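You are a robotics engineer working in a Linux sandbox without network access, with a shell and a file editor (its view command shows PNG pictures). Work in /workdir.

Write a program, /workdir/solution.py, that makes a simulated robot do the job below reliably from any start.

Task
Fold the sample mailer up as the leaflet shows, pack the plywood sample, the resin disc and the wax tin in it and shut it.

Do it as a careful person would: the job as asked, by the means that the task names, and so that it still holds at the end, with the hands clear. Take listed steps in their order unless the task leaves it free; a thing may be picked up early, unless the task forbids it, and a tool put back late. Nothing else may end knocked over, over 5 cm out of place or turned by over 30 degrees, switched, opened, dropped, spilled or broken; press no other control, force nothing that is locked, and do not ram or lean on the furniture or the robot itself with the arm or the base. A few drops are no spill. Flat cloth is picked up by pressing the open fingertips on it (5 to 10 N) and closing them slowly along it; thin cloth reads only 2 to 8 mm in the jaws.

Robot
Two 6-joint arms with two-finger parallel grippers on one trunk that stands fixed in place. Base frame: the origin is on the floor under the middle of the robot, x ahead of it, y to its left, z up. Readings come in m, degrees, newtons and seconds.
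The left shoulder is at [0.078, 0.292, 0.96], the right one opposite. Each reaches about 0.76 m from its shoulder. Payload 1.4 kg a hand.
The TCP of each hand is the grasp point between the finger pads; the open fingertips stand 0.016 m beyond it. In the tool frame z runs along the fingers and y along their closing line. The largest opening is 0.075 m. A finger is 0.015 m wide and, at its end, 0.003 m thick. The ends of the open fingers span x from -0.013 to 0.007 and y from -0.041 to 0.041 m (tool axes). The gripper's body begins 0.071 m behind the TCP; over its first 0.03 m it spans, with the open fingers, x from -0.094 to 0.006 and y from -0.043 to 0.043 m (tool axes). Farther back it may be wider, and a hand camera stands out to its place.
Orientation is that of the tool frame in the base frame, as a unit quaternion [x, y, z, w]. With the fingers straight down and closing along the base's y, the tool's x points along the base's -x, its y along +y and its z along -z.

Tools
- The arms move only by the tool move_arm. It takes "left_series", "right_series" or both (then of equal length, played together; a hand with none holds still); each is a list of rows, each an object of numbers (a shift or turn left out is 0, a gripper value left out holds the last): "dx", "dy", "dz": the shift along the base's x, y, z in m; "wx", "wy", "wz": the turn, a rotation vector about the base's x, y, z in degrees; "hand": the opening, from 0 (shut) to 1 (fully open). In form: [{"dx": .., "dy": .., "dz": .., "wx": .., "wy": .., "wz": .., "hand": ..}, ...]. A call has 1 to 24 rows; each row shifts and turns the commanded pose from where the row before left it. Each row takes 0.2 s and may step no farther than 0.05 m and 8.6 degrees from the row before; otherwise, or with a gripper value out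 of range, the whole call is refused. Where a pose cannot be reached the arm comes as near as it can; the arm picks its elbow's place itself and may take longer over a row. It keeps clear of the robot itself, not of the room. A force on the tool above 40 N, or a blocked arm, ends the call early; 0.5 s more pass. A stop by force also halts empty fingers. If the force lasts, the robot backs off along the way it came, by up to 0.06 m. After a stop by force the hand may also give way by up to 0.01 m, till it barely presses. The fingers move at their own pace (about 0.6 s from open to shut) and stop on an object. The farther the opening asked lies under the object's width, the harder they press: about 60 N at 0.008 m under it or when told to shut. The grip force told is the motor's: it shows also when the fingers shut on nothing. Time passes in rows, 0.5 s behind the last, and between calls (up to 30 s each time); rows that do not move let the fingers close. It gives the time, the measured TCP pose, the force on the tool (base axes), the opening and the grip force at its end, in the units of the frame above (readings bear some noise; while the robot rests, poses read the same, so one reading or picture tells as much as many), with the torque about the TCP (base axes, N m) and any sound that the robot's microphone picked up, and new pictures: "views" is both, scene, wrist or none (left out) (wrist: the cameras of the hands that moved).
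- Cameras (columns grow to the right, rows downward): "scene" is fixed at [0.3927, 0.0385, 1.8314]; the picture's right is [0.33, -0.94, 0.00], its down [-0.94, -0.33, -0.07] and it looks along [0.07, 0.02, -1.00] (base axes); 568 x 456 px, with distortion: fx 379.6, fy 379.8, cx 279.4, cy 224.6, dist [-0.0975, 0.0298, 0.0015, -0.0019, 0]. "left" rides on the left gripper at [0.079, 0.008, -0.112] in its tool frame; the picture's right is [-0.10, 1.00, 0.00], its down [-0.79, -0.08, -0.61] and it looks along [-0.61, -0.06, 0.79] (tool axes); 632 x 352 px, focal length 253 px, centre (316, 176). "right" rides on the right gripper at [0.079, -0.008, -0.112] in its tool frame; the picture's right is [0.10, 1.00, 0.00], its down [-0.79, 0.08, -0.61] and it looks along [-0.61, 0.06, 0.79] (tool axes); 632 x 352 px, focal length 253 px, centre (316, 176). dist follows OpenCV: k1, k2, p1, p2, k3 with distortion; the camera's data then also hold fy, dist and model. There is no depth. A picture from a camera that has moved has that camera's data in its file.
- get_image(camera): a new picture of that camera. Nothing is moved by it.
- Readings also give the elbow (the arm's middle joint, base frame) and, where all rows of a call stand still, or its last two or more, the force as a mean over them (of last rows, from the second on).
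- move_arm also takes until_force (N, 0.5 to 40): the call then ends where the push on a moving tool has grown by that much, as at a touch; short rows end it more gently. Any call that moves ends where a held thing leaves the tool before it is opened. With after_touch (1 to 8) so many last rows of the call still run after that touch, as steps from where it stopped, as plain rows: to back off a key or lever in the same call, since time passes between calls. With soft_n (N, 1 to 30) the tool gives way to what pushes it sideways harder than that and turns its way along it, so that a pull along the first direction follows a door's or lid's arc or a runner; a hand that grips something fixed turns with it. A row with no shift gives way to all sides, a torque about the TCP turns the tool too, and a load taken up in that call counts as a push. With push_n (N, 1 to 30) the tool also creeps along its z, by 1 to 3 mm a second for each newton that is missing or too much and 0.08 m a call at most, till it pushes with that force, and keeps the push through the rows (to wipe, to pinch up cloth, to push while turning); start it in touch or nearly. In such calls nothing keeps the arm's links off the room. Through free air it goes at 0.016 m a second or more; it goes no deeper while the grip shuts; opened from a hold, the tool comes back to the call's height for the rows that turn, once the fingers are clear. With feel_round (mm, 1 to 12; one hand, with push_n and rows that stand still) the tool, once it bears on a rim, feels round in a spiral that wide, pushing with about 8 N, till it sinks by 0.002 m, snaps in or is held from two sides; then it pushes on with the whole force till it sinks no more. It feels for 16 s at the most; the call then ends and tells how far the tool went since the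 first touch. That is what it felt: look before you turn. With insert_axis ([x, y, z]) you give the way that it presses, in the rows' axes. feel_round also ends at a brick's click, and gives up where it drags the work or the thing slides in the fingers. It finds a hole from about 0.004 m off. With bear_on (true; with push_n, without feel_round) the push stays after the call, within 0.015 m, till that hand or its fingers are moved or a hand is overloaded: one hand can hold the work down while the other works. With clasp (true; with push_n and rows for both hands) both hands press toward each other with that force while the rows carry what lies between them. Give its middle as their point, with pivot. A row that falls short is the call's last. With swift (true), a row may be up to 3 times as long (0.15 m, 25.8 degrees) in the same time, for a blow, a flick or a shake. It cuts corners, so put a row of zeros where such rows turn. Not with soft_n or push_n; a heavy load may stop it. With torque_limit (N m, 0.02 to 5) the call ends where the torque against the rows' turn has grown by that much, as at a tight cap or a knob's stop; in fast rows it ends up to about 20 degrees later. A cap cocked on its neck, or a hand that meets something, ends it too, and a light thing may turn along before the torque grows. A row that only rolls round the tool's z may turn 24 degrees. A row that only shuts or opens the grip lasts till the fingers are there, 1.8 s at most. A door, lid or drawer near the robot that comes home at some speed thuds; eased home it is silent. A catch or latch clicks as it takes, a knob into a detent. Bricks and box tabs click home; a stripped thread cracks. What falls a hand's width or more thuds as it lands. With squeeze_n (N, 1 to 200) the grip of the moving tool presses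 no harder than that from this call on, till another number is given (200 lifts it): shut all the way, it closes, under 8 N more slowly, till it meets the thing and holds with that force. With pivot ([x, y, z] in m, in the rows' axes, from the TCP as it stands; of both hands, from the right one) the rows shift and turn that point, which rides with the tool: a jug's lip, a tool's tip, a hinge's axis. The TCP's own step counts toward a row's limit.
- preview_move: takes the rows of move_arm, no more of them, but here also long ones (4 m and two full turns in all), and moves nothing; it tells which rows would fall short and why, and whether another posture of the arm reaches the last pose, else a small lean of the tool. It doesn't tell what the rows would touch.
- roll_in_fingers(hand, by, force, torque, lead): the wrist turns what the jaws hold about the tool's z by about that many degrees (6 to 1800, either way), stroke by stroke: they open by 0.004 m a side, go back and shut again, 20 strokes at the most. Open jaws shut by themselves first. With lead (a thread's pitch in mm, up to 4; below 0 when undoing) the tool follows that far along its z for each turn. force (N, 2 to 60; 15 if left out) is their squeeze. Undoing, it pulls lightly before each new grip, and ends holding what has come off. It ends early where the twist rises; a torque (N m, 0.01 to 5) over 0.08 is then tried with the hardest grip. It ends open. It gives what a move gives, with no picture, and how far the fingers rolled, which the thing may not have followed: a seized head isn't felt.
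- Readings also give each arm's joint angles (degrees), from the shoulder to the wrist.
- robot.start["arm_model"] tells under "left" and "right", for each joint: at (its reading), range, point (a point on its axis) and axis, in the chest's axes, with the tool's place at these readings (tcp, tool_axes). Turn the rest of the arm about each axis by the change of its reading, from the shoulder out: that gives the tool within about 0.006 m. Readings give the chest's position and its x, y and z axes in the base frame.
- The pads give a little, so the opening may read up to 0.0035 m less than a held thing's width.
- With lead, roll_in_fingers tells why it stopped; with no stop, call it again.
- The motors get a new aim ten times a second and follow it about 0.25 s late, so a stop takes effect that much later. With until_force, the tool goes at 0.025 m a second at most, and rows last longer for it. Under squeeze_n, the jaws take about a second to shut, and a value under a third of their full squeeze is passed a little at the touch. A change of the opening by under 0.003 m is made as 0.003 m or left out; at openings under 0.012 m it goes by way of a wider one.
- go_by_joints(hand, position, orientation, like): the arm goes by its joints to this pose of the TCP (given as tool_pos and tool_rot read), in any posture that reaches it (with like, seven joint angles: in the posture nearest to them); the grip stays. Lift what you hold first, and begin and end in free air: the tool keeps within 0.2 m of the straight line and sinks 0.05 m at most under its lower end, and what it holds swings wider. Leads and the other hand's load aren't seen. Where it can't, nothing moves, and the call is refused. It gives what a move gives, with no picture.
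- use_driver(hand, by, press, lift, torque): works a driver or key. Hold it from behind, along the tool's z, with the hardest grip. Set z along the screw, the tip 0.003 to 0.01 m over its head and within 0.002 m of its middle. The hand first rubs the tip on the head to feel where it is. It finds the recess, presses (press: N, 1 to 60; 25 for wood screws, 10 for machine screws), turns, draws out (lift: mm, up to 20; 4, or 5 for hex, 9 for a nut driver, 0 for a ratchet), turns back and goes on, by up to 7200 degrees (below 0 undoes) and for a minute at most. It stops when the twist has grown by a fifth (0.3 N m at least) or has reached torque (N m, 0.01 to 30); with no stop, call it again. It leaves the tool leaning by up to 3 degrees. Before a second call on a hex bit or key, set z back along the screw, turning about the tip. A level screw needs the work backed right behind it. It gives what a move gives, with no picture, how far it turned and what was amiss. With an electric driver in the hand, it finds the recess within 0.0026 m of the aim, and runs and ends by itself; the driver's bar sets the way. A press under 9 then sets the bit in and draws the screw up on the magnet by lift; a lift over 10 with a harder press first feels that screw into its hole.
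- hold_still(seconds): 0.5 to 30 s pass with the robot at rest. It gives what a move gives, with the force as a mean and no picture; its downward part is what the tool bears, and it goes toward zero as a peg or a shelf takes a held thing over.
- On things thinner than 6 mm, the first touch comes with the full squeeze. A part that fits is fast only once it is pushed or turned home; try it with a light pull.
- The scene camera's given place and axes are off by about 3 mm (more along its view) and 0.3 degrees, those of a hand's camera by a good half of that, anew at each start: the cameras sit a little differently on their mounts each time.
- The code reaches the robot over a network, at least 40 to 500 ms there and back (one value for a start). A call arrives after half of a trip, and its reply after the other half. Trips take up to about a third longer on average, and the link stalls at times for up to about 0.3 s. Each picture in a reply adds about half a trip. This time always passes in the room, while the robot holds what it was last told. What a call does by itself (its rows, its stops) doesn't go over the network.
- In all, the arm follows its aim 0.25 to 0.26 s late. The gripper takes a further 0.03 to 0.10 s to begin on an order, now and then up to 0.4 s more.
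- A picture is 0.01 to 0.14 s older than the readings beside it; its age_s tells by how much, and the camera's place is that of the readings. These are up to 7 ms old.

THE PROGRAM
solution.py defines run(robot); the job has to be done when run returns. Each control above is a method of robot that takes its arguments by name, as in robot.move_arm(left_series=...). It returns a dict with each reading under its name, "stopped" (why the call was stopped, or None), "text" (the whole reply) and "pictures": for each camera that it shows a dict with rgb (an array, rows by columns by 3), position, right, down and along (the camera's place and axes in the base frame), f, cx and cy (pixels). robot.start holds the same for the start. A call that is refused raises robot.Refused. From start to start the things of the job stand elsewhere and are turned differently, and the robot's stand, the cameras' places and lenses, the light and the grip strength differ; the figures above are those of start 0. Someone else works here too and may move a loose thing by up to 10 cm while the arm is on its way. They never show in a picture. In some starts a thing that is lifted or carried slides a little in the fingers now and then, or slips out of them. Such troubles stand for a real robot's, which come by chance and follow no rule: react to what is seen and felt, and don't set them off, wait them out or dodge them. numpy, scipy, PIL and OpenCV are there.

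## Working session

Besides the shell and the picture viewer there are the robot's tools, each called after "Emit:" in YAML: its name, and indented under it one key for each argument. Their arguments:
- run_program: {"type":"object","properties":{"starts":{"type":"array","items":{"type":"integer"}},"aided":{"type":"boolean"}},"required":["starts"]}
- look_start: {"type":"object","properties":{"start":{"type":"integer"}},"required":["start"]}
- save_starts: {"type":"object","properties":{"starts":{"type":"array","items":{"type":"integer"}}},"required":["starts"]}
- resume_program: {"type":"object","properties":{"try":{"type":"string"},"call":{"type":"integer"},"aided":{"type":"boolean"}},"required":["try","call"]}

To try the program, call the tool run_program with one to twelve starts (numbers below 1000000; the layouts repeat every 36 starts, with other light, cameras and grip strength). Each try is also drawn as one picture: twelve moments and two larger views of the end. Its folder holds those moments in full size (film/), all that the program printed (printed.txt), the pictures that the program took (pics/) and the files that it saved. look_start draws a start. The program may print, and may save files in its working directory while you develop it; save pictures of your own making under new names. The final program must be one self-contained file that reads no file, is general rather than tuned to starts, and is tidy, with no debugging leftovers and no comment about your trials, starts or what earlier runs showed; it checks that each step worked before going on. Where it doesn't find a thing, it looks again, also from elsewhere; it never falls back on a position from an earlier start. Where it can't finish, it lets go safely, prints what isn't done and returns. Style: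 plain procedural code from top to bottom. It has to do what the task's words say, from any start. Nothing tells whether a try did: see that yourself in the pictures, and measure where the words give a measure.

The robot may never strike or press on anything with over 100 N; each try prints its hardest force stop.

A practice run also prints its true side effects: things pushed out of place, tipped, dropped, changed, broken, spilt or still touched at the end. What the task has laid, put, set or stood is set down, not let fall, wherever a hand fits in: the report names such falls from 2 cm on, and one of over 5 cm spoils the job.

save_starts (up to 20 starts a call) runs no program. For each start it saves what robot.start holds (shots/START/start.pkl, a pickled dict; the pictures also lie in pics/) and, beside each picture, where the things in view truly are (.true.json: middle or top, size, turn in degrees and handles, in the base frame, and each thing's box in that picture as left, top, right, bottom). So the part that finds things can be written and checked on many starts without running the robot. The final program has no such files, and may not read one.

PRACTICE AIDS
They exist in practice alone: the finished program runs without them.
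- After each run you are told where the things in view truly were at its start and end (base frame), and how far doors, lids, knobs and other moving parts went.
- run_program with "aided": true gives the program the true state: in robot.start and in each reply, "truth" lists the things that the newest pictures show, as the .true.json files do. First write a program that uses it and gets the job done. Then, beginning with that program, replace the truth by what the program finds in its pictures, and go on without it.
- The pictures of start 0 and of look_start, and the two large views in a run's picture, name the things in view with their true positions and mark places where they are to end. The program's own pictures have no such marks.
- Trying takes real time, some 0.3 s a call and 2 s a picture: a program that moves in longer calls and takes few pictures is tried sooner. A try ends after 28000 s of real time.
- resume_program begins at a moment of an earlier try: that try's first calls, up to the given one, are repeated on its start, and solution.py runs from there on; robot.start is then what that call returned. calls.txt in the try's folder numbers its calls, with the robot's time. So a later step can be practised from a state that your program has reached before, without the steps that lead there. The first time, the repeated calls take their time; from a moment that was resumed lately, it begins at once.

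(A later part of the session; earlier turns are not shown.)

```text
start 89: the program ran to its end; ended at 1062 s after 930 calls; force stops 0; side effects: none; picture: runs/072_start89/film.png
truly, at the start (base frame, m): sample mailer middle [0.541, 0.167, 0.741], turned 113.0 degrees; plywood sample middle [0.544, -0.222, 0.749], turned 151.0 degrees; sample mailer inside top [0.537, 0.165, 0.743], turned 113.0 degrees; resin disc middle [0.579, -0.127, 0.748], turned 147.0 degrees; wax tin middle [0.481, 0.421, 0.749], turned -179.0 degrees; sample mailer right lid wing middle [0.361, 0.209, 0.741], turned to 0.0 degrees (shut 90.0, open 0.0); sample mailer right back ear middle [0.428, 0.244, 0.741], turned to 0.0 degrees (shut 90.0, open 0.0); sample mailer lid middle [0.403, 0.109, 0.741], turned to -0.0 degrees (shut 90.0, open 0.0); sample mailer tuck flap middle [0.338, 0.082, 0.741], turned to -0.0 degrees (shut 90.0, open 0.0); sample mailer right wall top middle [0.479, 0.314, 0.741], turned to -0.0 degrees (shut 90.0, open 0.0); sample mailer right outer wall middle [0.492, 0.284, 0.741], turned to -0.0 degrees (shut 90.0, open 0.0); sample mailer back wall middle [0.471, 0.138, 0.741], turned to -0.0 degrees (shut 90.0, open 0.0); sample mailer right inner wall middle [0.467, 0.343, 0.741], turned to -0.0 degrees (shut 90.0, open 0.0); sample mailer right front ear middle [0.565, 0.301, 0.741], turned to -0.0 degrees (shut 90.0, open 0.0); sample mailer left lid wing middle [0.444, 0.01, 0.741], turned to 0.0 degrees (shut 90.0, open 0.0); sample mailer left back ear middle [0.516, 0.032, 0.741], turned to 0.0 degrees (shut 90.0, open 0.0)
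truly, at the end (base frame, m): sample mailer left wall top middle [0.421, 0.097, 0.799], turned to 91.6 degrees (shut 90.0, open 0.0); sample mailer right wall top middle [0.423, -0.094, 0.799], turned to 94.5 degrees (shut 90.0, open 0.0); sample mailer left outer wall middle [0.421, 0.1, 0.771], turned to 89.5 degrees (shut 90.0, open 0.0); sample mailer right outer wall middle [0.423, -0.097, 0.771], turned to 89.5 degrees (shut 90.0, open 0.0); sample mailer left inner wall middle [0.421, 0.093, 0.771], turned to 87.7 degrees (shut 90.0, open 0.0); sample mailer right inner wall middle [0.423, -0.09, 0.771], turned to 84.8 degrees (shut 90.0, open 0.0); sample mailer front wall middle [0.375, 0.001, 0.77], turned to 89.1 degrees (shut 90.0, open 0.0); sample mailer lid middle [0.422, 0.002, 0.797], turned to 91.5 degrees (shut 90.0, open 0.0)
truly, parts that move: sample mailer right lid wing turns from 90 (shut) to 0 (open) degrees: 0 at the start, -1 to 164 on the way, 94.2 at the end; sample mailer right back ear turns from 90 (shut) to 0 (open) degrees: 0 at the start, -5.4 to 152.6 on the way, 89.4 at the end; sample mailer lid turns from 90 (shut) to 0 (open) degrees: -0 at the start, -12.3 to 91.5 on the way, 91.5 at the end; sample mailer tuck flap turns from 90 (shut) to 0 (open) degrees: -0 at the start, -3.2 to 136.9 on the way, 88.1 at the end; sample mailer right wall top turns from 90 (shut) to 0 (open) degrees: -0 at the start, -0.1 to 154.3 on the way, 94.5 at the end; sample mailer right outer wall turns from 90 (shut) to 0 (open) degrees: -0 at the start, -0.2 to 90.4 on the way, 89.5 at the end; sample mailer back wall turns from 90 (shut) to 0 (open) degrees: -0 at the start, -0.4 to 91.4 on the way, 91.3 at the end; sample mailer right inner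 wall turns from 90 (shut) to 0 (open) degrees: -0 at the start, -0.3 to 111 on the way, 84.8 at the end
Stopped because the mailer does not look as it should. Not done: shutting the lid.

start 57: the program ran to its end; ended at 1182 s after 938 calls; force stops 0; side effects: none; picture: runs/072_start57/film.png
truly, at the start (base frame, m): sample mailer middle [0.375, 0.156, 0.741], turned 88.0 degrees; plywood sample middle [0.468, -0.105, 0.749], turned -156.0 degrees; sample mailer inside top [0.371, 0.156, 0.743], turned 88.0 degrees; resin disc middle [0.535, -0.206, 0.748], turned 93.0 degrees; wax tin middle [0.272, 0.456, 0.749], turned 145.0 degrees; sample mailer right outer wall middle [0.379, 0.283, 0.741], turned to -0.0 degrees (shut 90.0, open 0.0); sample mailer right back ear middle [0.305, 0.273, 0.741], turned to 0.0 degrees (shut 90.0, open 0.0); sample mailer right wall top middle [0.38, 0.315, 0.741], turned to -0.0 degrees (shut 90.0, open 0.0); sample mailer right inner wall middle [0.381, 0.347, 0.741], turned to -0.0 degrees (shut 90.0, open 0.0); sample mailer right front ear middle [0.453, 0.268, 0.741], turned to -0.0 degrees (shut 90.0, open 0.0); sample mailer right lid wing middle [0.23, 0.269, 0.741], turned to 0.0 degrees (shut 90.0, open 0.0); sample mailer back wall middle [0.299, 0.158, 0.741], turned to -0.0 degrees (shut 90.0, open 0.0); sample mailer front wall middle [0.45, 0.153, 0.741], turned to 0.0 degrees (shut 90.0, open 0.0); sample mailer lid middle [0.226, 0.161, 0.741], turned to -0.0 degrees (shut 90.0, open 0.0); sample mailer tuck flap middle [0.155, 0.163, 0.741], turned to -0.0 degrees (shut 90.0, open 0.0); sample mailer left back ear middle [0.297, 0.043, 0.741], turned to 0.0 degrees (shut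 90.0, open 0.0)
truly, at the end (base frame, m): sample mailer left wall top middle [0.422, 0.105, 0.799], turned to 94.4 degrees (shut 90.0, open 0.0); sample mailer left outer wall middle [0.422, 0.108, 0.771], turned to 89.5 degrees (shut 90.0, open 0.0); sample mailer left inner wall middle [0.421, 0.101, 0.771], turned to 84.9 degrees (shut 90.0, open 0.0); sample mailer left lid wing middle [0.422, 0.095, 0.777], turned to 94.0 degrees (shut 90.0, open 0.0); sample mailer right wall top middle [0.403, -0.085, 0.799], turned to 94.4 degrees (shut 90.0, open 0.0); sample mailer right outer wall middle [0.403, -0.088, 0.771], turned to 89.5 degrees (shut 90.0, open 0.0); sample mailer right inner wall middle [0.404, -0.081, 0.771], turned to 84.8 degrees (shut 90.0, open 0.0); sample mailer right lid wing middle [0.406, -0.075, 0.776], turned to 94.3 degrees (shut 90.0, open 0.0); sample mailer front wall middle [0.366, 0.014, 0.77], turned to 89.1 degrees (shut 90.0, open 0.0); sample mailer lid middle [0.413, 0.01, 0.797], turned to 91.5 degrees (shut 90.0, open 0.0); sample mailer back wall middle [0.458, 0.005, 0.771], turned to 91.3 degrees (shut 90.0, open 0.0)
truly, parts that move: sample mailer right outer wall turns from 90 (shut) to 0 (open) degrees: -0 at the start, -0.2 to 90.4 on the way, 89.5 at the end; sample mailer right back ear turns from 90 (shut) to 0 (open) degrees: 0 at the start, -5.1 to 151.2 on the way, 89.4 at the end; sample mailer right wall top turns from 90 (shut) to 0 (open) degrees: -0 at the start, -0.5 to 155 on the way, 94.4 at the end; sample mailer right inner wall turns from 90 (shut) to 0 (open) degrees: -0 at the start, -0.5 to 112.9 on the way, 84.8 at the end; sample mailer right front ear turns from 90 (shut) to 0 (open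) degrees: -0 at the start, -12.8 to 163 on the way, 89.4 at the end; sample mailer right lid wing turns from 90 (shut) to 0 (open) degrees: 0 at the start, -1.6 to 163.9 on the way, 94.3 at the end; sample mailer back wall turns from 90 (shut) to 0 (open) degrees: -0 at the start, -0.1 to 91.4 on the way, 91.3 at the end; sample mailer front wall turns from 90 (shut) to 0 (open) degrees: 0 at the start, 0 to 140.9 on the way, 89.1 at the end
The mailer is folded, packed and shut.

start 48: the program ran to its end; ended at 1111 s after 926 calls; force stops 1, the hardest at 46 N; side effects: none; picture: runs/072_start48/film.png
truly, at the start (base frame, m): sample mailer middle [0.41, 0.075, 0.741], turned -158.0 degrees; plywood sample middle [0.284, -0.331, 0.749], turned -171.0 degrees; sample mailer inside top [0.412, 0.072, 0.743], turned -158.0 degrees; resin disc middle [0.325, -0.234, 0.748], turned -9.0 degrees; wax tin middle [0.298, 0.228, 0.749], turned -36.0 degrees; sample mailer right lid wing middle [0.366, -0.103, 0.741], turned to 0.0 degrees (shut 90.0, open 0.0); sample mailer right back ear middle [0.331, -0.036, 0.741], turned to 0.0 degrees (shut 90.0, open 0.0); sample mailer tuck flap middle [0.493, -0.128, 0.741], turned to -0.0 degrees (shut 90.0, open 0.0); sample mailer lid middle [0.466, -0.063, 0.741], turned to -0.0 degrees (shut 90.0, open 0.0); sample mailer right front ear middle [0.276, 0.101, 0.741], turned to -0.0 degrees (shut 90.0, open 0.0); sample mailer front wall middle [0.382, 0.145, 0.741], turned to 0.0 degrees (shut 90.0, open 0.0); sample mailer back wall middle [0.439, 0.005, 0.741], turned to -0.0 degrees (shut 90.0, open 0.0); sample mailer right outer wall middle [0.292, 0.027, 0.741], turned to -0.0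 degrees (shut 90.0, open 0.0); sample mailer right wall top middle [0.262, 0.015, 0.741], turned to -0.0 degrees (shut 90.0, open 0.0); sample mailer right inner wall middle [0.233, 0.003, 0.741], turned to -0.0 degrees (shut 90.0, open 0.0); sample mailer left front ear middle [0.489, 0.187, 0.741], turned to -0.0 degrees (shut 90.0, open 0.0)
truly, at the end (base frame, m): sample mailer middle [0.291, -0.351, 0.741], turned -128.0 degrees; plywood sample middle [0.297, -0.359, 0.752], turned -128.0 degrees; sample mailer lid middle [0.298, -0.357, 0.826], turned to 53.2 degrees (shut 90.0, open 0.0); sample mailer tuck flap middle [0.25, -0.319, 0.845], turned to 50.3 degrees (shut 90.0, open 0.0); sample mailer right lid wing middle [0.234, -0.418, 0.809], turned to 88.8 degrees (shut 90.0, open 0.0); sample mailer right wall top middle [0.232, -0.426, 0.799], turned to 94.8 degrees (shut 90.0, open 0.0); sample mailer back wall middle [0.327, -0.38, 0.771], turned to 91.2 degrees (shut 90.0, open 0.0); sample mailer left lid wing middle [0.343, -0.281, 0.809], turned to 89.3 degrees (shut 90.0, open 0.0); sample mailer left wall top middle [0.351, -0.277, 0.799], turned to 94.8 degrees (shut 90.0, open 0.0); sample mailer right inner wall middle [0.234, -0.423, 0.771], turned to 84.4 degrees (shut 90.0, open 0.0); sample mailer right outer wall middle [0.23, -0.429, 0.771], turned to 89.6 degrees (shut 90.0, open 0.0); sample mailer front wall middle [0.255, -0.323, 0.77], turned to 90.8 degrees (shut 90.0, open 0.0); sample mailer left outer wall middle [0.353, -0.274, 0.771], turned to 89.6 degrees (shut 90.0, open 0.0)
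truly, parts that move: sample mailer right lid wing turns from 90 (shut) to 0 (open) degrees: 0 at the start, -1.2 to 165.2 on the way, 88.8 at the end; sample mailer right back ear turns from 90 (shut) to 0 (open) degrees: 0 at the start, -5.1 to 155.2 on the way, 89.4 at the end; sample mailer tuck flap turns from 90 (shut) to 0 (open) degrees: -0 at the start, -4.7 to 140.9 on the way, 50.3 at the end; sample mailer lid turns from 90 (shut) to 0 (open) degrees: -0 at the start, -13 to 87.6 on the way, 53.2 at the end; sample mailer right front ear turns from 90 (shut) to 0 (open) degrees: -0 at the start, -14.7 to 164.1 on the way, 89.4 at the end; sample mailer front wall turns from 90 (shut) to 0 (open) degrees: 0 at the start, -0.1 to 141.9 on the way, 90.8 at the end; sample mailer back wall turns from 90 (shut) to 0 (open) degrees: -0 at the start, -0.3 to 107.9 on the way, 91.2 at the end; sample mailer right outer wall turns from 90 (shut) to 0 (open) degrees: -0 at the start, -0.2 to 90.4 on the way, 89.6 at the end
Stopped because the lid does not stay shut. Not done: shutting the lid.

start 54: the program ran to its end; ended at 815 s after 758 calls; force stops 0; side effects: none; picture: runs/072_start54/film.png
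truly, at the start (base frame, m): sample mailer middle [0.422, 0.082, 0.741], turned -45.0 degrees; plywood sample middle [0.304, -0.176, 0.749], turned -133.0 degrees; sample mailer inside top [0.425, 0.085, 0.743], turned -45.0 degrees; resin disc middle [0.402, -0.172, 0.748], turned -59.0 degrees; wax tin middle [0.31, 0.343, 0.749], turned 15.0 degrees; sample mailer left outer wall middle [0.331, 0.172, 0.741], turned to -0.0 degrees (shut 90.0, open 0.0); sample mailer left wall top middle [0.308, 0.195, 0.741], turned to -0.0 degrees (shut 90.0, open 0.0); sample mailer left back ear middle [0.392, 0.216, 0.741], turned to 0.0 degrees (shut 90.0, open 0.0); sample mailer left inner wall middle [0.286, 0.217, 0.741], turned to -0.0 degrees (shut 90.0, open 0.0); sample mailer left front ear middle [0.288, 0.111, 0.741], turned to -0.0 degrees (shut 90.0, open 0.0); sample mailer back wall middle [0.475, 0.136, 0.741], turned to -0.0 degrees (shut 90.0, open 0.0); sample mailer left lid wing middle [0.45, 0.264, 0.741], turned to 0.0 degrees (shut 90.0, open 0.0); sample mailer front wall middle [0.369, 0.029, 0.741], turned to 0.0 degrees (shut 90.0, open 0.0); sample mailer right front ear middle [0.452, -0.051, 0.741], turned to -0.0 degrees (shut 90.0, open 0.0); sample mailer lid middle [0.527, 0.189, 0.741], turned to -0.0 degrees (shut 90.0, open 0.0); sample mailer right back ear middle [0.556, 0.054, 0.741], turned to 0.0 degrees (shut 90.0, open 0.0)
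truly, at the end (base frame, m): sample mailer right wall top middle [0.437, -0.092, 0.799], turned to 94.8 degrees (shut 90.0, open 0.0); sample mailer right outer wall middle [0.437, -0.095, 0.771], turned to 89.5 degrees (shut 90.0, open 0.0); sample mailer left wall top middle [0.434, 0.099, 0.799], turned to 94.4 degrees (shut 90.0, open 0.0); sample mailer right inner wall middle [0.436, -0.088, 0.771], turned to 84.5 degrees (shut 90.0, open 0.0); sample mailer left outer wall middle [0.434, 0.102, 0.771], turned to 89.5 degrees (shut 90.0, open 0.0); sample mailer left inner wall middle [0.434, 0.095, 0.771], turned to 84.9 degrees (shut 90.0, open 0.0); sample mailer left lid wing middle [0.436, 0.089, 0.777], turned to 93.7 degrees (shut 90.0, open 0.0); sample mailer lid middle [0.436, 0.004, 0.797], turned to 91.5 degrees (shut 90.0, open 0.0); sample mailer front wall middle [0.389, 0.003, 0.77], turned to 89.1 degrees (shut 90.0, open 0.0)
truly, parts that move: sample mailer left outer wall turns from 90 (shut) to 0 (open) degrees: -0 at the start, -0.1 to 90.4 on the way, 89.5 at the end; sample mailer left wall top turns from 90 (shut) to 0 (open) degrees: -0 at the start, -0 to 150.3 on the way, 94.4 at the end; sample mailer left back ear turns from 90 (shut) to 0 (open) degrees: 0 at the start, -1 to 145.9 on the way, 89.4 at the end; sample mailer left inner wall turns from 90 (shut) to 0 (open) degrees: -0 at the start, -0.3 to 111.7 on the way, 84.9 at the end; sample mailer left front ear turns from 90 (shut) to 0 (open) degrees: -0 at the start, -11.2 to 165.9 on the way, 89.4 at the end; sample mailer back wall turns from 90 (shut) to 0 (open) degrees: -0 at the start, -0.4 to 91.4 on the way, 91.3 at the end; sample mailer left lid wing turns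 from 90 (shut) to 0 (open) degrees: 0 at the start, 0 to 163.5 on the way, 93.7 at the end; sample mailer front wall turns from 90 (shut) to 0 (open) degrees: 0 at the start, 0 to 140.2 on the way, 89.1 at the end
The mailer is folded, packed and shut.

start 56: the program ran to its end; ended at 863 s after 809 calls; force stops 0; side effects: none; picture: runs/072_start56/film.png
truly, at the start (base frame, m): sample mailer middle [0.457, 0.09, 0.741], turned -173.0 degrees; plywood sample middle [0.303, -0.169, 0.749], turned -94.0 degrees; sample mailer inside top [0.458, 0.086, 0.743], turned -173.0 degrees; resin disc middle [0.253, -0.094, 0.748], turned 69.0 degrees; wax tin middle [0.316, 0.389, 0.749], turned 103.0 degrees; sample mailer right lid wing middle [0.369, -0.072, 0.741], turned to 0.0 degrees (shut 90.0, open 0.0); sample mailer right front ear middle [0.334, 0.149, 0.741], turned to -0.0 degrees (shut 90.0, open 0.0); sample mailer right back ear middle [0.353, 0.002, 0.741], turned to 0.0 degrees (shut 90.0, open 0.0); sample mailer front wall middle [0.448, 0.165, 0.741], turned to 0.0 degrees (shut 90.0, open 0.0); sample mailer right outer wall middle [0.331, 0.074, 0.741], turned to -0.0 degrees (shut 90.0, open 0.0); sample mailer right wall top middle [0.299, 0.07, 0.741], turned to -0.0 degrees (shut 90.0, open 0.0); sample mailer right inner wall middle [0.268, 0.066, 0.741], turned to -0.0 degrees (shut 90.0, open 0.0); sample mailer lid middle [0.476, -0.058, 0.741], turned to -0.0 degrees (shut 90.0, open 0.0); sample mailer tuck flap middle [0.485, -0.128, 0.741], turned to -0.0 degrees (shut 90.0, open 0.0); sample mailer back wall middle [0.467, 0.015, 0.741], turned to -0.0 degrees (shut 90.0, open 0.0); sample mailer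 left front ear middle [0.562, 0.178, 0.741], turned to -0.0 degrees (shut 90.0, open 0.0)
truly, at the end (base frame, m): sample mailer left wall top middle [0.42, 0.106, 0.799], turned to 94.4 degrees (shut 90.0, open 0.0); sample mailer left outer wall middle [0.42, 0.109, 0.771], turned to 89.5 degrees (shut 90.0, open 0.0); sample mailer right wall top middle [0.415, -0.085, 0.799], turned to 94.4 degrees (shut 90.0, open 0.0); sample mailer left inner wall middle [0.42, 0.102, 0.771], turned to 84.9 degrees (shut 90.0, open 0.0); sample mailer left lid wing middle [0.421, 0.096, 0.777], turned to 93.8 degrees (shut 90.0, open 0.0); sample mailer right outer wall middle [0.414, -0.088, 0.771], turned to 89.5 degrees (shut 90.0, open 0.0); sample mailer right inner wall middle [0.415, -0.081, 0.771], turned to 84.8 degrees (shut 90.0, open 0.0); sample mailer front wall middle [0.37, 0.012, 0.77], turned to 89.1 degrees (shut 90.0, open 0.0); sample mailer lid middle [0.418, 0.011, 0.797], turned to 91.5 degrees (shut 90.0, open 0.0)
truly, parts that move: sample mailer right lid wing turns from 90 (shut) to 0 (open) degrees: 0 at the start, -1.5 to 162.2 on the way, 92.9 at the end; sample mailer right front ear turns from 90 (shut) to 0 (open) degrees: -0 at the start, -10.4 to 163.2 on the way, 89.4 at the end; sample mailer right back ear turns from 90 (shut) to 0 (open) degrees: 0 at the start, -5.2 to 151.1 on the way, 89.4 at the end; sample mailer front wall turns from 90 (shut) to 0 (open) degrees: 0 at the start, -0.1 to 139.8 on the way, 89.1 at the end; sample mailer right outer wall turns from 90 (shut) to 0 (open) degrees: -0 at the start, -0.2 to 90.4 on the way, 89.5 at the end; sample mailer right wall top turns from 90 (shut) to 0 (open) degrees: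 -0 at the start, -0.1 to 101.6 on the way, 94.4 at the end; sample mailer right inner wall turns from 90 (shut) to 0 (open) degrees: -0 at the start, -4.2 to 111 on the way, 84.8 at the end; sample mailer lid turns from 90 (shut) to 0 (open) degrees: -0 at the start, -11.5 to 91.5 on the way, 91.5 at the end
The mailer is folded, packed and shut.

start 52: the program ran to its end; ended at 1065 s after 826 calls; force stops 0; side effects: none; picture: runs/072_start52/film.png
truly, at the start (base frame, m): sample mailer middle [0.34, 0.067, 0.741], turned 134.0 degrees; plywood sample middle [0.381, -0.15, 0.749], turned 10.0 degrees; sample mailer inside top [0.338, 0.064, 0.743], turned 134.0 degrees; resin disc middle [0.481, -0.192, 0.748], turned 172.0 degrees; wax tin middle [0.302, 0.326, 0.749], turned -68.0 degrees; sample mailer left lid wing middle [0.308, -0.114, 0.741], turned to 0.0 degrees (shut 90.0, open 0.0); sample mailer left back ear middle [0.367, -0.067, 0.741], turned to 0.0 degrees (shut 90.0, open 0.0); sample mailer right front ear middle [0.314, 0.201, 0.741], turned to -0.0 degrees (shut 90.0, open 0.0); sample mailer front wall middle [0.395, 0.119, 0.741], turned to 0.0 degrees (shut 90.0, open 0.0); sample mailer lid middle [0.233, -0.037, 0.741], turned to -0.0 degrees (shut 90.0, open 0.0); sample mailer right outer wall middle [0.252, 0.158, 0.741], turned to -0.0 degrees (shut 90.0, open 0.0); sample mailer back wall middle [0.286, 0.014, 0.741], turned to -0.0 degrees (shut 90.0, open 0.0); sample mailer left outer wall middle [0.429, -0.025, 0.741], turned to -0.0 degrees (shut 90.0, open 0.0); sample mailer right wall top middle [0.229, 0.182, 0.741], turned to -0.0 degrees (shut 90.0, open 0.0); sample mailer left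 wall top middle [0.451, -0.048, 0.741], turned to -0.0 degrees (shut 90.0, open 0.0); sample mailer tuck flap middle [0.182, -0.086, 0.741], turned to -0.0 degrees (shut 90.0, open 0.0)
truly, at the end (base frame, m): sample mailer left wall top middle [0.443, 0.114, 0.799], turned to 94.4 degrees (shut 90.0, open 0.0); sample mailer left outer wall middle [0.443, 0.117, 0.771], turned to 89.5 degrees (shut 90.0, open 0.0); sample mailer left inner wall middle [0.442, 0.11, 0.771], turned to 84.8 degrees (shut 90.0, open 0.0); sample mailer left lid wing middle [0.443, 0.104, 0.777], turned to 94.2 degrees (shut 90.0, open 0.0); sample mailer right wall top middle [0.421, -0.076, 0.799], turned to 91.5 degrees (shut 90.0, open 0.0); sample mailer right outer wall middle [0.421, -0.079, 0.771], turned to 89.5 degrees (shut 90.0, open 0.0); sample mailer right inner wall middle [0.421, -0.072, 0.771], turned to 87.7 degrees (shut 90.0, open 0.0); sample mailer front wall middle [0.385, 0.024, 0.77], turned to 89.1 degrees (shut 90.0, open 0.0); sample mailer lid middle [0.432, 0.019, 0.797], turned to 91.5 degrees (shut 90.0, open 0.0); sample mailer back wall middle [0.477, 0.014, 0.771], turned to 91.3 degrees (shut 90.0, open 0.0)
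truly, parts that move: sample mailer left lid wing turns from 90 (shut) to 0 (open) degrees: 0 at the start, 0 to 163.3 on the way, 94.2 at the end; sample mailer left back ear turns from 90 (shut) to 0 (open) degrees: 0 at the start, -1 to 145.9 on the way, 89.4 at the end; sample mailer right front ear turns from 90 (shut) to 0 (open) degrees: -0 at the start, -11.3 to 165.1 on the way, 89.4 at the end; sample mailer front wall turns from 90 (shut) to 0 (open) degrees: 0 at the start, -0.1 to 140.2 on the way, 89.1 at the end; sample mailer lid turns from 90 (shut) to 0 (open) degrees: -0 at the start, -10.9 to 91.5 on the way, 91.5 at the end; sample mailer right outer wall turns from 90 (shut) to 0 (open) degrees: -0 at the start, -0.2 to 90.4 on the way, 89.5 at the end; sample mailer back wall turns from 90 (shut) to 0 (open) degrees: -0 at the start, -0.2 to 106.2 on the way, 91.3 at the end; sample mailer left outer wall turns from 90 (shut) to 0 (open) degrees: -0 at the start, -0.1 to 90.4 on the way, 89.5 at the end
The mailer is folded, packed and shut.

start 47: the program ran to its end; ended at 985 s after 797 calls; force stops 0; side effects: none; picture: runs/072_start47/film.png
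truly, at the start (base frame, m): sample mailer middle [0.27, 0.08, 0.741], turned -65.0 degrees; plywood sample middle [0.373, -0.242, 0.749], turned -80.0 degrees; sample mailer inside top [0.273, 0.081, 0.743], turned -65.0 degrees; resin disc middle [0.564, -0.009, 0.748], turned 168.0 degrees; wax tin middle [0.357, 0.343, 0.749], turned -62.0 degrees; sample mailer right inner wall middle [0.352, -0.093, 0.741], turned to -0.0 degrees (shut 90.0, open 0.0); sample mailer right wall top middle [0.338, -0.065, 0.741], turned to -0.0 degrees (shut 90.0, open 0.0); sample mailer right outer wall middle [0.324, -0.035, 0.741], turned to -0.0 degrees (shut 90.0, open 0.0); sample mailer right front ear middle [0.252, -0.056, 0.741], turned to -0.0 degrees (shut 90.0, open 0.0); sample mailer right back ear middle [0.386, 0.007, 0.741], turned to 0.0 degrees (shut 90.0, open 0.0); sample mailer left back ear middle [0.287, 0.215, 0.741], turned to 0.0 degrees (shut 90.0, open 0.0); sample mailer left lid wing middle [0.358, 0.241, 0.741], turned to 0.0 degrees (shut 90.0, open 0.0); sample mailer left outer wall middle [0.215, 0.195, 0.741], turned to -0.0 degrees (shut 90.0, open 0.0); sample mailer front wall middle [0.202, 0.048, 0.741], turned to 0.0 degrees (shut 90.0, open 0.0); sample mailer back wall middle [0.338, 0.112, 0.741], turned to -0.0 degrees (shut 90.0, open 0.0); sample mailer lid middle [0.405, 0.144, 0.741], turned to -0.0 degrees (shut 90.0, open 0.0)
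truly, at the end (base frame, m): sample mailer middle [0.413, 0.003, 0.741], turned -91.0 degrees; sample mailer left wall top middle [0.415, 0.098, 0.799], turned to 94.5 degrees (shut 90.0, open 0.0); sample mailer right wall top middle [0.412, -0.093, 0.799], turned to 94.2 degrees (shut 90.0, open 0.0); sample mailer left outer wall middle [0.415, 0.101, 0.771], turned to 89.5 degrees (shut 90.0, open 0.0); sample mailer right outer wall middle [0.412, -0.096, 0.771], turned to 89.5 degrees (shut 90.0, open 0.0); sample mailer left inner wall middle [0.415, 0.094, 0.771], turned to 84.7 degrees (shut 90.0, open 0.0); sample mailer right inner wall middle [0.412, -0.089, 0.771], turned to 85.1 degrees (shut 90.0, open 0.0); sample mailer left lid wing middle [0.416, 0.088, 0.777], turned to 93.2 degrees (shut 90.0, open 0.0); sample mailer right lid wing middle [0.413, -0.083, 0.777], turned to 93.3 degrees (shut 90.0, open 0.0); sample mailer front wall middle [0.366, 0.003, 0.77], turned to 89.1 degrees (shut 90.0, open 0.0); sample mailer lid middle [0.414, 0.003, 0.797], turned to 91.4 degrees (shut 90.0, open 0.0); sample mailer tuck flap middle [0.369, 0.003, 0.77], turned to 88.2 degrees (shut 90.0, open 0.0)
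truly, parts that move: sample mailer right inner wall turns from 90 (shut) to 0 (open) degrees: -0 at the start, -0 to 113 on the way, 85.1 at the end; sample mailer right wall top turns from 90 (shut) to 0 (open) degrees: -0 at the start, -0.1 to 151.8 on the way, 94.2 at the end; sample mailer right outer wall turns from 90 (shut) to 0 (open) degrees: -0 at the start, -0.2 to 90.4 on the way, 89.5 at the end; sample mailer right front ear turns from 90 (shut) to 0 (open) degrees: -0 at the start, -10.8 to 164 on the way, 89.4 at the end; sample mailer right back ear turns from 90 (shut) to 0 (open) degrees: 0 at the start, -5 to 150.6 on the way, 89.4 at the end; sample mailer left back ear turns from 90 (shut) to 0 (open) degrees: 0 at the start, -1.1 to 147.3 on the way, 89.4 at the end; sample mailer left lid wing turns from 90 (shut) to 0 (open) degrees: 0 at the start, 0 to 162.1 on the way, 93.2 at the end; sample mailer left outer wall turns from 90 (shut) to 0 (open) degrees: -0 at the start, -0.1 to 90.4 on the way, 89.5 at the end
The mailer is folded, packed and shut.

start 45: the program ran to its end; ended at 440 s after 345 calls; force stops 10, the hardest at 40 N; side effects: none; picture: runs/072_start45/film.png
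truly, at the start (base frame, m): sample mailer middle [0.448, 0.101, 0.741], turned -99.0 degrees; plywood sample middle [0.486, -0.219, 0.749], turned -88.0 degrees; sample mailer inside top [0.452, 0.1, 0.743], turned -99.0 degrees; resin disc middle [0.349, -0.08, 0.748], turned -128.0 degrees; wax tin middle [0.432, 0.445, 0.749], turned -43.0 degrees; sample mailer left front ear middle [0.394, 0.226, 0.741], turned to -0.0 degrees (shut 90.0, open 0.0); sample mailer right front ear middle [0.357, -0.001, 0.741], turned to -0.0 degrees (shut 90.0, open 0.0); sample mailer right inner wall middle [0.418, -0.088, 0.741], turned to -0.0 degrees (shut 90.0, open 0.0); sample mailer right wall top middle [0.423, -0.057, 0.741], turned to -0.0 degrees (shut 90.0, open 0.0); sample mailer right outer wall middle [0.428, -0.025, 0.741], turned to -0.0 degrees (shut 90.0, open 0.0); sample mailer front wall middle [0.374, 0.113, 0.741], turned to 0.0 degrees (shut 90.0, open 0.0); sample mailer left outer wall middle [0.469, 0.227, 0.741], turned to -0.0 degrees (shut 90.0, open 0.0); sample mailer left wall top middle [0.474, 0.259, 0.741], turned to -0.0 degrees (shut 90.0, open 0.0); sample mailer left inner wall middle [0.479, 0.29, 0.741], turned to -0.0 degrees (shut 90.0, open 0.0); sample mailer right back ear middle [0.503, -0.025, 0.741], turned to 0.0 degrees (shut 90.0, open 0.0); sample mailer left back ear middle [0.54, 0.202, 0.741], turned to 0.0 degrees (shut 90.0, open 0.0)
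truly, at the end (base frame, m): sample mailer middle [0.444, 0.023, 0.742], turned -103.0 degrees; plywood sample middle [0.486, -0.406, 0.749], turned -90.0 degrees; sample mailer inside top [0.448, 0.022, 0.743], turned -103.0 degrees; resin disc middle [0.376, -0.406, 0.748], turned 175.0 degrees; wax tin middle [0.432, 0.445, 0.749], turned -43.0 degrees; sample mailer right inner wall middle [0.401, -0.164, 0.742], turned to 0.1 degrees (shut 90.0, open 0.0); sample mailer left front ear middle [0.402, 0.151, 0.755], turned to 0.1 degrees (shut 90.0, open 0.0); sample mailer left inner wall middle [0.488, 0.209, 0.742], turned to 0.0 degrees (shut 90.0, open 0.0); sample mailer right wall top middle [0.408, -0.133, 0.742], turned to -0.1 degrees (shut 90.0, open 0.0); sample mailer left wall top middle [0.481, 0.178, 0.742], turned to 0.0 degrees (shut 90.0, open 0.0); sample mailer left outer wall middle [0.473, 0.147, 0.742], turned to -0.0 degrees (shut 90.0, open 0.0); sample mailer right outer wall middle [0.415, -0.101, 0.742], turned to 0.2 degrees (shut 90.0, open 0.0); sample mailer right front ear middle [0.35, -0.073, 0.755], turned to 0.1 degrees (shut 90.0, open 0.0); sample mailer right back ear middle [0.49, -0.106, 0.742], turned to 0.3 degrees (shut 90.0, open 0.0); sample mailer front wall middle [0.375, 0.039, 0.756], turned to 29.8 degrees (shut 90.0, open 0.0); sample mailer left back ear middle [0.542, 0.118, 0.742], turned to 0.3 degrees (shut 90.0, open 0.0)
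truly, parts that move: sample mailer left front ear turns from 90 (shut) to 0 (open) degrees: -0 at the start, -0 to 0.1 on the way, 0.1 at the end; sample mailer right front ear turns from 90 (shut) to 0 (open) degrees: -0 at the start, -0 to 0.1 on the way, 0.1 at the end; sample mailer right inner wall turns from 90 (shut) to 0 (open) degrees: -0 at the start, -0 to 0.2 on the way, 0.1 at the end; sample mailer right wall top turns from 90 (shut) to 0 (open) degrees: -0 at the start, -0.1 to -0 on the way, -0.1 at the end; sample mailer right outer wall turns from 90 (shut) to 0 (open) degrees: -0 at the start, -0 to 3.2 on the way, 0.2 at the end; sample mailer front wall turns from 90 (shut) to 0 (open) degrees: 0 at the start, 0 to 69.3 on the way, 29.8 at the end; sample mailer left outer wall turns from 90 (shut) to 0 (open) degrees: -0 at the start, -0 to 3.1 on the way, -0 at the end; sample mailer left wall top turns from 90 (shut) to 0 (open) degrees: -0 at the start, -0.1 to -0 on the way, 0 at the end
Stopped because the back wall does not lift. Not done: creasing the front and back walls; standing them up; folding in the left ears; folding in the right ears; locking the side walls; packing the samples; folding the wings and the flap; shutting the lid.

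start 36: the program ran to its end; ended at 970 s after 792 calls; force stops 0; side effects: none; picture: runs/072_start36/film.png
truly, at the start (base frame, m): sample mailer middle [0.485, 0.105, 0.741], turned -11.0 degrees; plywood sample middle [0.366, -0.074, 0.749], turned -64.0 degrees; sample mailer inside top [0.486, 0.109, 0.743], turned -11.0 degrees; resin disc middle [0.378, -0.205, 0.748], turned -20.0 degrees; wax tin middle [0.426, 0.418, 0.749], turned 174.0 degrees; sample mailer left back ear middle [0.387, 0.2, 0.741], turned to 0.0 degrees (shut 90.0, open 0.0); sample mailer left inner wall middle [0.298, 0.142, 0.741], turned to -0.0 degrees (shut 90.0, open 0.0); sample mailer left wall top middle [0.328, 0.136, 0.741], turned to -0.0 degrees (shut 90.0, open 0.0); sample mailer left lid wing middle [0.408, 0.272, 0.741], turned to 0.0 degrees (shut 90.0, open 0.0); sample mailer left outer wall middle [0.36, 0.13, 0.741], turned to -0.0 degrees (shut 90.0, open 0.0); sample mailer left front ear middle [0.358, 0.055, 0.741], turned to -0.0 degrees (shut 90.0, open 0.0); sample mailer front wall middle [0.471, 0.031, 0.741], turned to 0.0 degrees (shut 90.0, open 0.0); sample mailer back wall middle [0.5, 0.18, 0.741], turned to -0.0 degrees (shut 90.0, open 0.0); sample mailer lid middle [0.514, 0.252, 0.741], turned to -0.0 degrees (shut 90.0, open 0.0); sample mailer tuck flap middle [0.527, 0.321, 0.741], turned to -0.0 degrees (shut 90.0, open 0.0); sample mailer right front ear middle [0.584, 0.011, 0.741], turned to -0.0 degrees (shut 90.0, open 0.0)
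truly, at the end (base frame, m): sample mailer left wall top middle [0.415, 0.108, 0.799], turned to 94.6 degrees (shut 90.0, open 0.0); sample mailer left outer wall middle [0.415, 0.111, 0.771], turned to 89.5 degrees (shut 90.0, open 0.0); sample mailer right wall top middle [0.412, -0.082, 0.799], turned to 94.5 degrees (shut 90.0, open 0.0); sample mailer left inner wall middle [0.415, 0.104, 0.771], turned to 84.7 degrees (shut 90.0, open 0.0); sample mailer left lid wing middle [0.416, 0.099, 0.777], turned to 93.0 degrees (shut 90.0, open 0.0); sample mailer right outer wall middle [0.412, -0.086, 0.771], turned to 89.5 degrees (shut 90.0, open 0.0); sample mailer right inner wall middle [0.412, -0.079, 0.771], turned to 84.8 degrees (shut 90.0, open 0.0); sample mailer front wall middle [0.366, 0.014, 0.77], turned to 89.1 degrees (shut 90.0, open 0.0); sample mailer lid middle [0.414, 0.013, 0.798], turned to 91.2 degrees (shut 90.0, open 0.0)
truly, parts that move: sample mailer left back ear turns from 90 (shut) to 0 (open) degrees: 0 at the start, -1 to 145.1 on the way, 89.4 at the end; sample mailer left inner wall turns from 90 (shut) to 0 (open) degrees: -0 at the start, -1.6 to 111.8 on the way, 84.7 at the end; sample mailer left wall top turns from 90 (shut) to 0 (open) degrees: -0 at the start, -0 to 155.5 on the way, 94.6 at the end; sample mailer left lid wing turns from 90 (shut) to 0 (open) degrees: 0 at the start, -0.1 to 161.6 on the way, 93 at the end; sample mailer left outer wall turns from 90 (shut) to 0 (open) degrees: -0 at the start, -0.1 to 90.4 on the way, 89.5 at the end; sample mailer left front ear turns from 90 (shut) to 0 (open) degrees: -0 at the start, -11.5 to 159.8 on the way, 89.4 at the end; sample mailer front wall turns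 from 90 (shut) to 0 (open) degrees: 0 at the start, 0 to 140.3 on the way, 89.1 at the end; sample mailer back wall turns from 90 (shut) to 0 (open) degrees: -0 at the start, -0.2 to 91.4 on the way, 91.3 at the end
The mailer is folded, packed and shut.
```

```bash
cd /workdir; for s in 33 45; do echo == $s; sed -n '/== stage 1/,$p' runs/072_start$s/debug.txt | cut -c1-230 | head -50; done
```

```text
== 33
    == stage 1
#112 130s/197 push 22 touch 0.7 level -1.8 L [127.6 165.5   2.1] F[-4.5  6.9  5.9] o60 LW=0.4 RBE=0.3 RW=0.3 M[397.   8. 742.] -91 t0
#114 134s/203 up L [116.7 165.8  34.6] F[ 1.6  3.  -0.7] o60 LW=39.6 RBE=0.3 RW=0.3 M[397.   8. 742.] -91 t0
#116 136s/206 free L [149.  165.   42.5] F[ 4.5 -1.2 -0.7] o60 LW=17.6 RBE=0.3 RW=0.3 M[397.   8. 742.] -91 t0
   est  [403.6   8.7 -91.7] LW=17~1
#128 148s/226 push 23 touch 0.4 level -1.8 L [126.4 166.2   1.8] F[-6.7  8.7  7.1] o60 LW=18.2 RBE=0.3 RW=0.3 M[397.   8. 742.] -91 t0
#130 152s/232 up L [107.9 166.3  33.7] F[ 0.5  1.2 -1.2] o60 LW=58.6 RBE=0.3 RW=0.3 M[397.   8. 742.] -91 t0
#132 153s/238 free L [148.  166.2  42.7] F[ 5.5 -2.5 -0.8] o60 LW=29.7 RBE=0.3 RW=0.3 M[397.   8. 742.] -91 t0
   est  [404.4   8.2 -91.6] LW=30~1
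#145 170s/261 wedged L [ 91.4 164.7   2.3] F[ 8.3  2.1 -2.9] o0 LW=51.0 M[397.   8. 742.] -91 t0
#147 177s/274 lifted L [ 83.   15.3 197.2] F[ 4.1  1.9 -1.3] o0 front=70.2 back=7.8 lid=3.6 LW=30.1 LO=2.8 RO=2.9 M[368.   8. 785.] -92 t70
#154 184s/287 check front front=29.2 LW=29.8 LO=0.5 RBE=0.3 RO=0.5 M[399.   6. 742.] -93 t0
   est  [404.7   6.6 -93.2] front=28~2 LW=29~1
   !! 172 ['stopped in row 5 (left hand): the force on the tool passed its limit at 40 N (the readings are from after the stop); the commanded pose is now the measured one']
#172 205s/316 wedged L [112.6 166.5   9.9] F[-7.4  0.   0.3] o0 front=29.5 back=0.5 LW=33.9 RBE=0.3 RW=0.3 RO=0.3 M[414.  13. 741.] -95 t0
#174 212s/329 lifted L [ 82.1  53.6 112.9] F[2.8 0.3 0.2] o0 front=29.7 RBE=0.3 RW=0.8 RO=0.5 M[413.   7. 741.] -99 t0
   pic 181 right 0.0
   pic 181 left 0.0
    guess {'back': 0} 41252
#181 219s/342 check back front=29.7 RBE=0.3 RO=0.5 M[413.   7. 741.] -99 t0
   est  [418.9   7.5 -98.7] front=28~1 LW=30~1
   !! 196 ['stopped in row 4 (left hand): the force on the tool passed its limit at 40 N (the readings are from after the stop); the commanded pose is now the measured one']
#196 236s/369 wedged L [136.7 147.5   2.4] F[-0.4  0.2  1.6] o0 front=29.8 LW=31.2 RBE=0.3 RW=0.8 RO=0.3 M[423.  12. 742.] -99 t0
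#198 244s/380 lifted L [ 81.4  42.4 107. ] F[ 3.   0.1 -0.8] o0 front=29.9 RBE=0.3 M[420.   3. 741.] -103 t0
   pic 205 right 0.5
   pic 205 left 0.0
    guess {'back': 0} 36180
#205 250s/391 check back front=29.9 RBE=0.3 M[420.   3. 741.] -103 t0
   est  [ 426.7    4.1 -102.9] front=28~1 LW=31~1
   !! 218 ['stopped in row 6 (left hand): the force on the tool passed its limit at 40 N (the readings are from after the stop); the commanded pose is now the measured one']
   !! 219 ['stopped in row 4 (left hand): the force on the tool passed its limit at 40 N (the readings are from after the stop); the commanded pose is now the measured one']
#219 266s/412 wedged L [134.4 126.1   1.9] F[-7.   0.3  3.5] o0 front=29.9 LW=31.4 RBE=0.3 M[430.   8. 741.] -103 t0
   !! 220 ['stopped in row 3 (left hand): the force on the tool passed its limit at 40 N (the readings are from after the stop); the commanded pose is now the measured one']
#221 271s/416 lifted L [125.7 129.3   1.8] F[ 4.2  0.9 -0.1] o0 front=29.9 LW=31.4 RBE=0.3 M[430.   8. 741.] -103 t0
   pic 228 right 0.0
   pic 228 left 0.0
    guess {'back': 0} 33562
#228 279s/426 check back front=29.9 LW=31.4 RBE=0.3 M[430.   8. 741.] -103 t0
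   est  [ 435.3    8.9 -102.9] front=29~1 LW=31~1
    TROUBLE the back wall does not lift
#252 309s/458 check front LW=31.4 RBE=0.3 RW=0.8 M[402.  15. 742.] -102 t0
   est  [ 408.2   15.8 -102.2] front=29~0 LW=31~1
   !! 271 ['stopped in row 4 (left hand): the force on the tool passed its limit at 40 N (the readings are from after the stop); the commanded pose is now the measured one']
#271 331s/500 wedged L [130.2 127.4   1.6] F[ 2.2  0.2 -0.4] o0 front=29.9 LW=31.4 RBE=0.3 RW=0.8 M[412.  20. 741.] -102 t0
   !! 272 ['stopped in row 3 (left hand): the force on the tool passed its limit at 40 N (the readings are from after the stop); the commanded pose is now the measured one']
#273 336s/505 lifted L [121.4 129.4   1.1] F[2.8 0.6 2.6] o0 front=29.9 LW=31.4 RBE=0.3 M[412.  20. 741.] -102 t0
   pic 280 right 0.0
   pic 280 left 0.0
    guess {'back': 0} 36851
#280 344s/520 check back front=29.9 LW=31.4 RBE=0.3 M[412.  20. 741.] -102 t0
== 45
    == stage 1
#95 115s/179 push 22 touch 2.6 level 0.1 L [127.4 167.1   3.7] F[-5.9  5.6  4.4] o60 LW=0.9 RBE=0.3 RW=0.3 M[398.   7. 742.] -92 t0
#97 119s/185 up L [104.5 165.2  36.3] F[-0.5 -0.5 -0.7] o60 LW=13.5 RBE=0.3 RW=0.3 M[398.   7. 742.] -92 t0
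#99 120s/189 free L [148.8 165.7  42.3] F[ 4.8 -1.4 -1. ] o60 LW=13.5 RBE=0.3 RW=0.3 M[398.   7. 742.] -92 t0
   est  [397.9   7.7 -93.5] LW=12~1
#111 133s/212 push 23 touch 2.0 level -0.4 L [127.  167.2   3. ] F[-3.6  6.8  7.2] o60 LW=14.1 RBE=0.3 RW=0.3 M[398.   7. 742.] -92 t0
#113 137s/220 up L [109.8 167.6  37. ] F[-0.7  2.2 -1.4] o60 LW=55.2 RBE=0.3 RW=0.3 M[398.   7. 742.] -92 t0
#115 138s/224 free L [149.8 166.1  43.8] F[ 5.3 -2.5 -1.1] o60 LW=27.6 RBE=0.3 RW=0.3 M[398.   7. 742.] -92 t0
   est  [398.4   7.8 -93.6] LW=27~1
#128 156s/255 wedged L [ 90.6 165.4   4.6] F[1.5 1.6 0. ] o0 LW=50.2 M[398.   7. 742.] -92 t0
#130 163s/271 lifted L [ 82.6  16.8 198.7] F[ 3.   1.5 -1.1] o0 front=69.3 back=7.9 lid=3.7 LW=28.2 LO=1.7 RBE=0.3 RO=2.9 M[369.   8. 785.] -93 t69
   pic 137 right 0.68
    rival [np.float64(1.0669456066945606), np.float64(0.6764705882352942), np.float64(0.9239766081871345)] [np.float64(1.0627615062761506), np.float64(0.7279411764705882), np.float64(0.9186046511627907)] 103
#137 171s/289 check front front=28.9 back=-0.4 LW=28.0 LO=0.6 RBE=0.3 RO=0.7 M[400.   6. 742.] -93 t0
   est  [398.3   5.  -93.8] front=23~2 LW=27~1
   !! 153 ['stopped in row 5 (left hand): the force on the tool passed its limit at 40 N (the readings are from after the stop); the commanded pose is now the measured one']
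#153 190s/321 wedged L [122.1 171.1  13. ] F[-7.  -0.4  1.8] o0 front=29.2 LW=28.2 RBE=0.3 RW=0.8 RO=0.3 M[413.  13. 742.] -94 t0
#155 198s/332 lifted L [ 82.3  54.6 116.1] F[ 2.6  0.7 -0.6] o0 front=29.4 RBE=0.3 RW=0.8 RO=0.3 M[404.  -3. 741.] -99 t0
   pic 162 right 0.5
   pic 162 left 0.0
    guess {'back': 0} 40821
#162 204s/346 check back front=29.4 RBE=0.3 RW=0.8 RO=0.3 M[404.  -3. 741.] -99 t0
   est  [ 401.    -4.2 -100.1] front=29~1 LW=27~1
   !! 175 ['stopped in row 3 (left hand): the force on the tool passed its limit at 40 N (the readings are from after the stop); the commanded pose is now the measured one']
#175 220s/368 wedged L [140.5 143.1   3.9] F[ 4.   1.1 -0.2] o0 front=29.4 LW=27.5 RBE=0.3 RW=0.8 M[412.   1. 742.] -99 t0
#177 228s/377 lifted L [ 81.8  42.7 110.4] F[ 3.1  0.6 -1.3] o0 front=29.6 RBE=0.3 RO=0.8 M[415.  -5. 742.] -105 t0
   pic 184 right 0.0
   pic 184 left 0.0
    guess {'back': 0} 42651
#184 235s/391 check back front=29.6 RBE=0.3 RO=0.8 M[415.  -5. 741.] -105 t0
   est  [ 411.5   -6.1 -106.2] front=29~1 LW=29~1
   !! 198 ['stopped in row 3 (left hand): the force on the tool passed its limit at 40 N (the readings are from after the stop); the commanded pose is now the measured one']
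#198 252s/419 wedged L [127.7 119.9   5.2] F[1.9 0.4 0.3] o0 front=29.6 LW=29.8 RBE=0.3 RW=0.7 RO=0.4 M[424.   0. 742.] -105 t0
   !! 199 ['stopped in row 4 (left hand): the force on the tool passed its limit at 40 N (the readings are from after the stop); the commanded pose is now the measured one']
#200 257s/424 lifted L [107.2 129.5   4.4] F[ 4.1  0.3 -0.3] o0 front=29.6 LW=29.8 RBE=0.3 RO=0.4 M[424.   0. 742.] -105 t0
   pic 207 right 0.0
   pic 207 left 0.0
    guess {'back': 0} 43827
#207 265s/438 check back front=29.6 LW=22.0 RBE=0.3 RW=0.7 M[427.   1. 742.] -103 t0
   est  [ 422.6   -0.3 -104.5] front=29~1 LW=22~1
    TROUBLE the back wall does not lift
#231 297s/477 check front LW=22.1 RBE=0.3 RW=0.7 M[410.   6. 742.] -103 t0
   est  [ 406.3    3.2 -103.9] front=29~1 LW=22~1
#260 327s/514 push 22 touch 0.9 level -1.6 L [125.1 160.    1.6] F[-4.9  5.6  4.7] o60 LW=22.1 RBE=0.3 RW=0.7 M[410.   6. 742.] -103 t0
#262 331s/519 up L [106.  159.4  35.1] F[ 4.6 -1.5 -1.8] o60 LW=59.1 RBE=0.3 RW=0.7 M[410.   6. 742.] -103 t0
#264 333s/523 free L [149.3 159.1  43.6] F[ 8.4 -2.3 -0.6] o60 LW=30.1 RBE=0.3 RW=0.7 M[410.   6. 742.] -103 t0
   est  [ 406.3    3.3 -104.5] front=29~0 LW=30~1
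   !! 281 ['stopped in row 4 (left hand): the force on the tool passed its limit at 40 N (the readings are from after the stop); the commanded pose is now the measured one']
#281 353s/561 wedged L [125.5 125.5   2.3] F[-4.5  1.7  3.1] o0 front=29.7 LBE=0.3 LW=30.0 RBE=0.3 RW=0.7 M[422.  12. 742.] -103 t0
   !! 282 ['stopped in row 3 (left hand): the force on the tool passed its limit at 40 N (the readings are from after the stop); the commanded pose is now the measured one']
```

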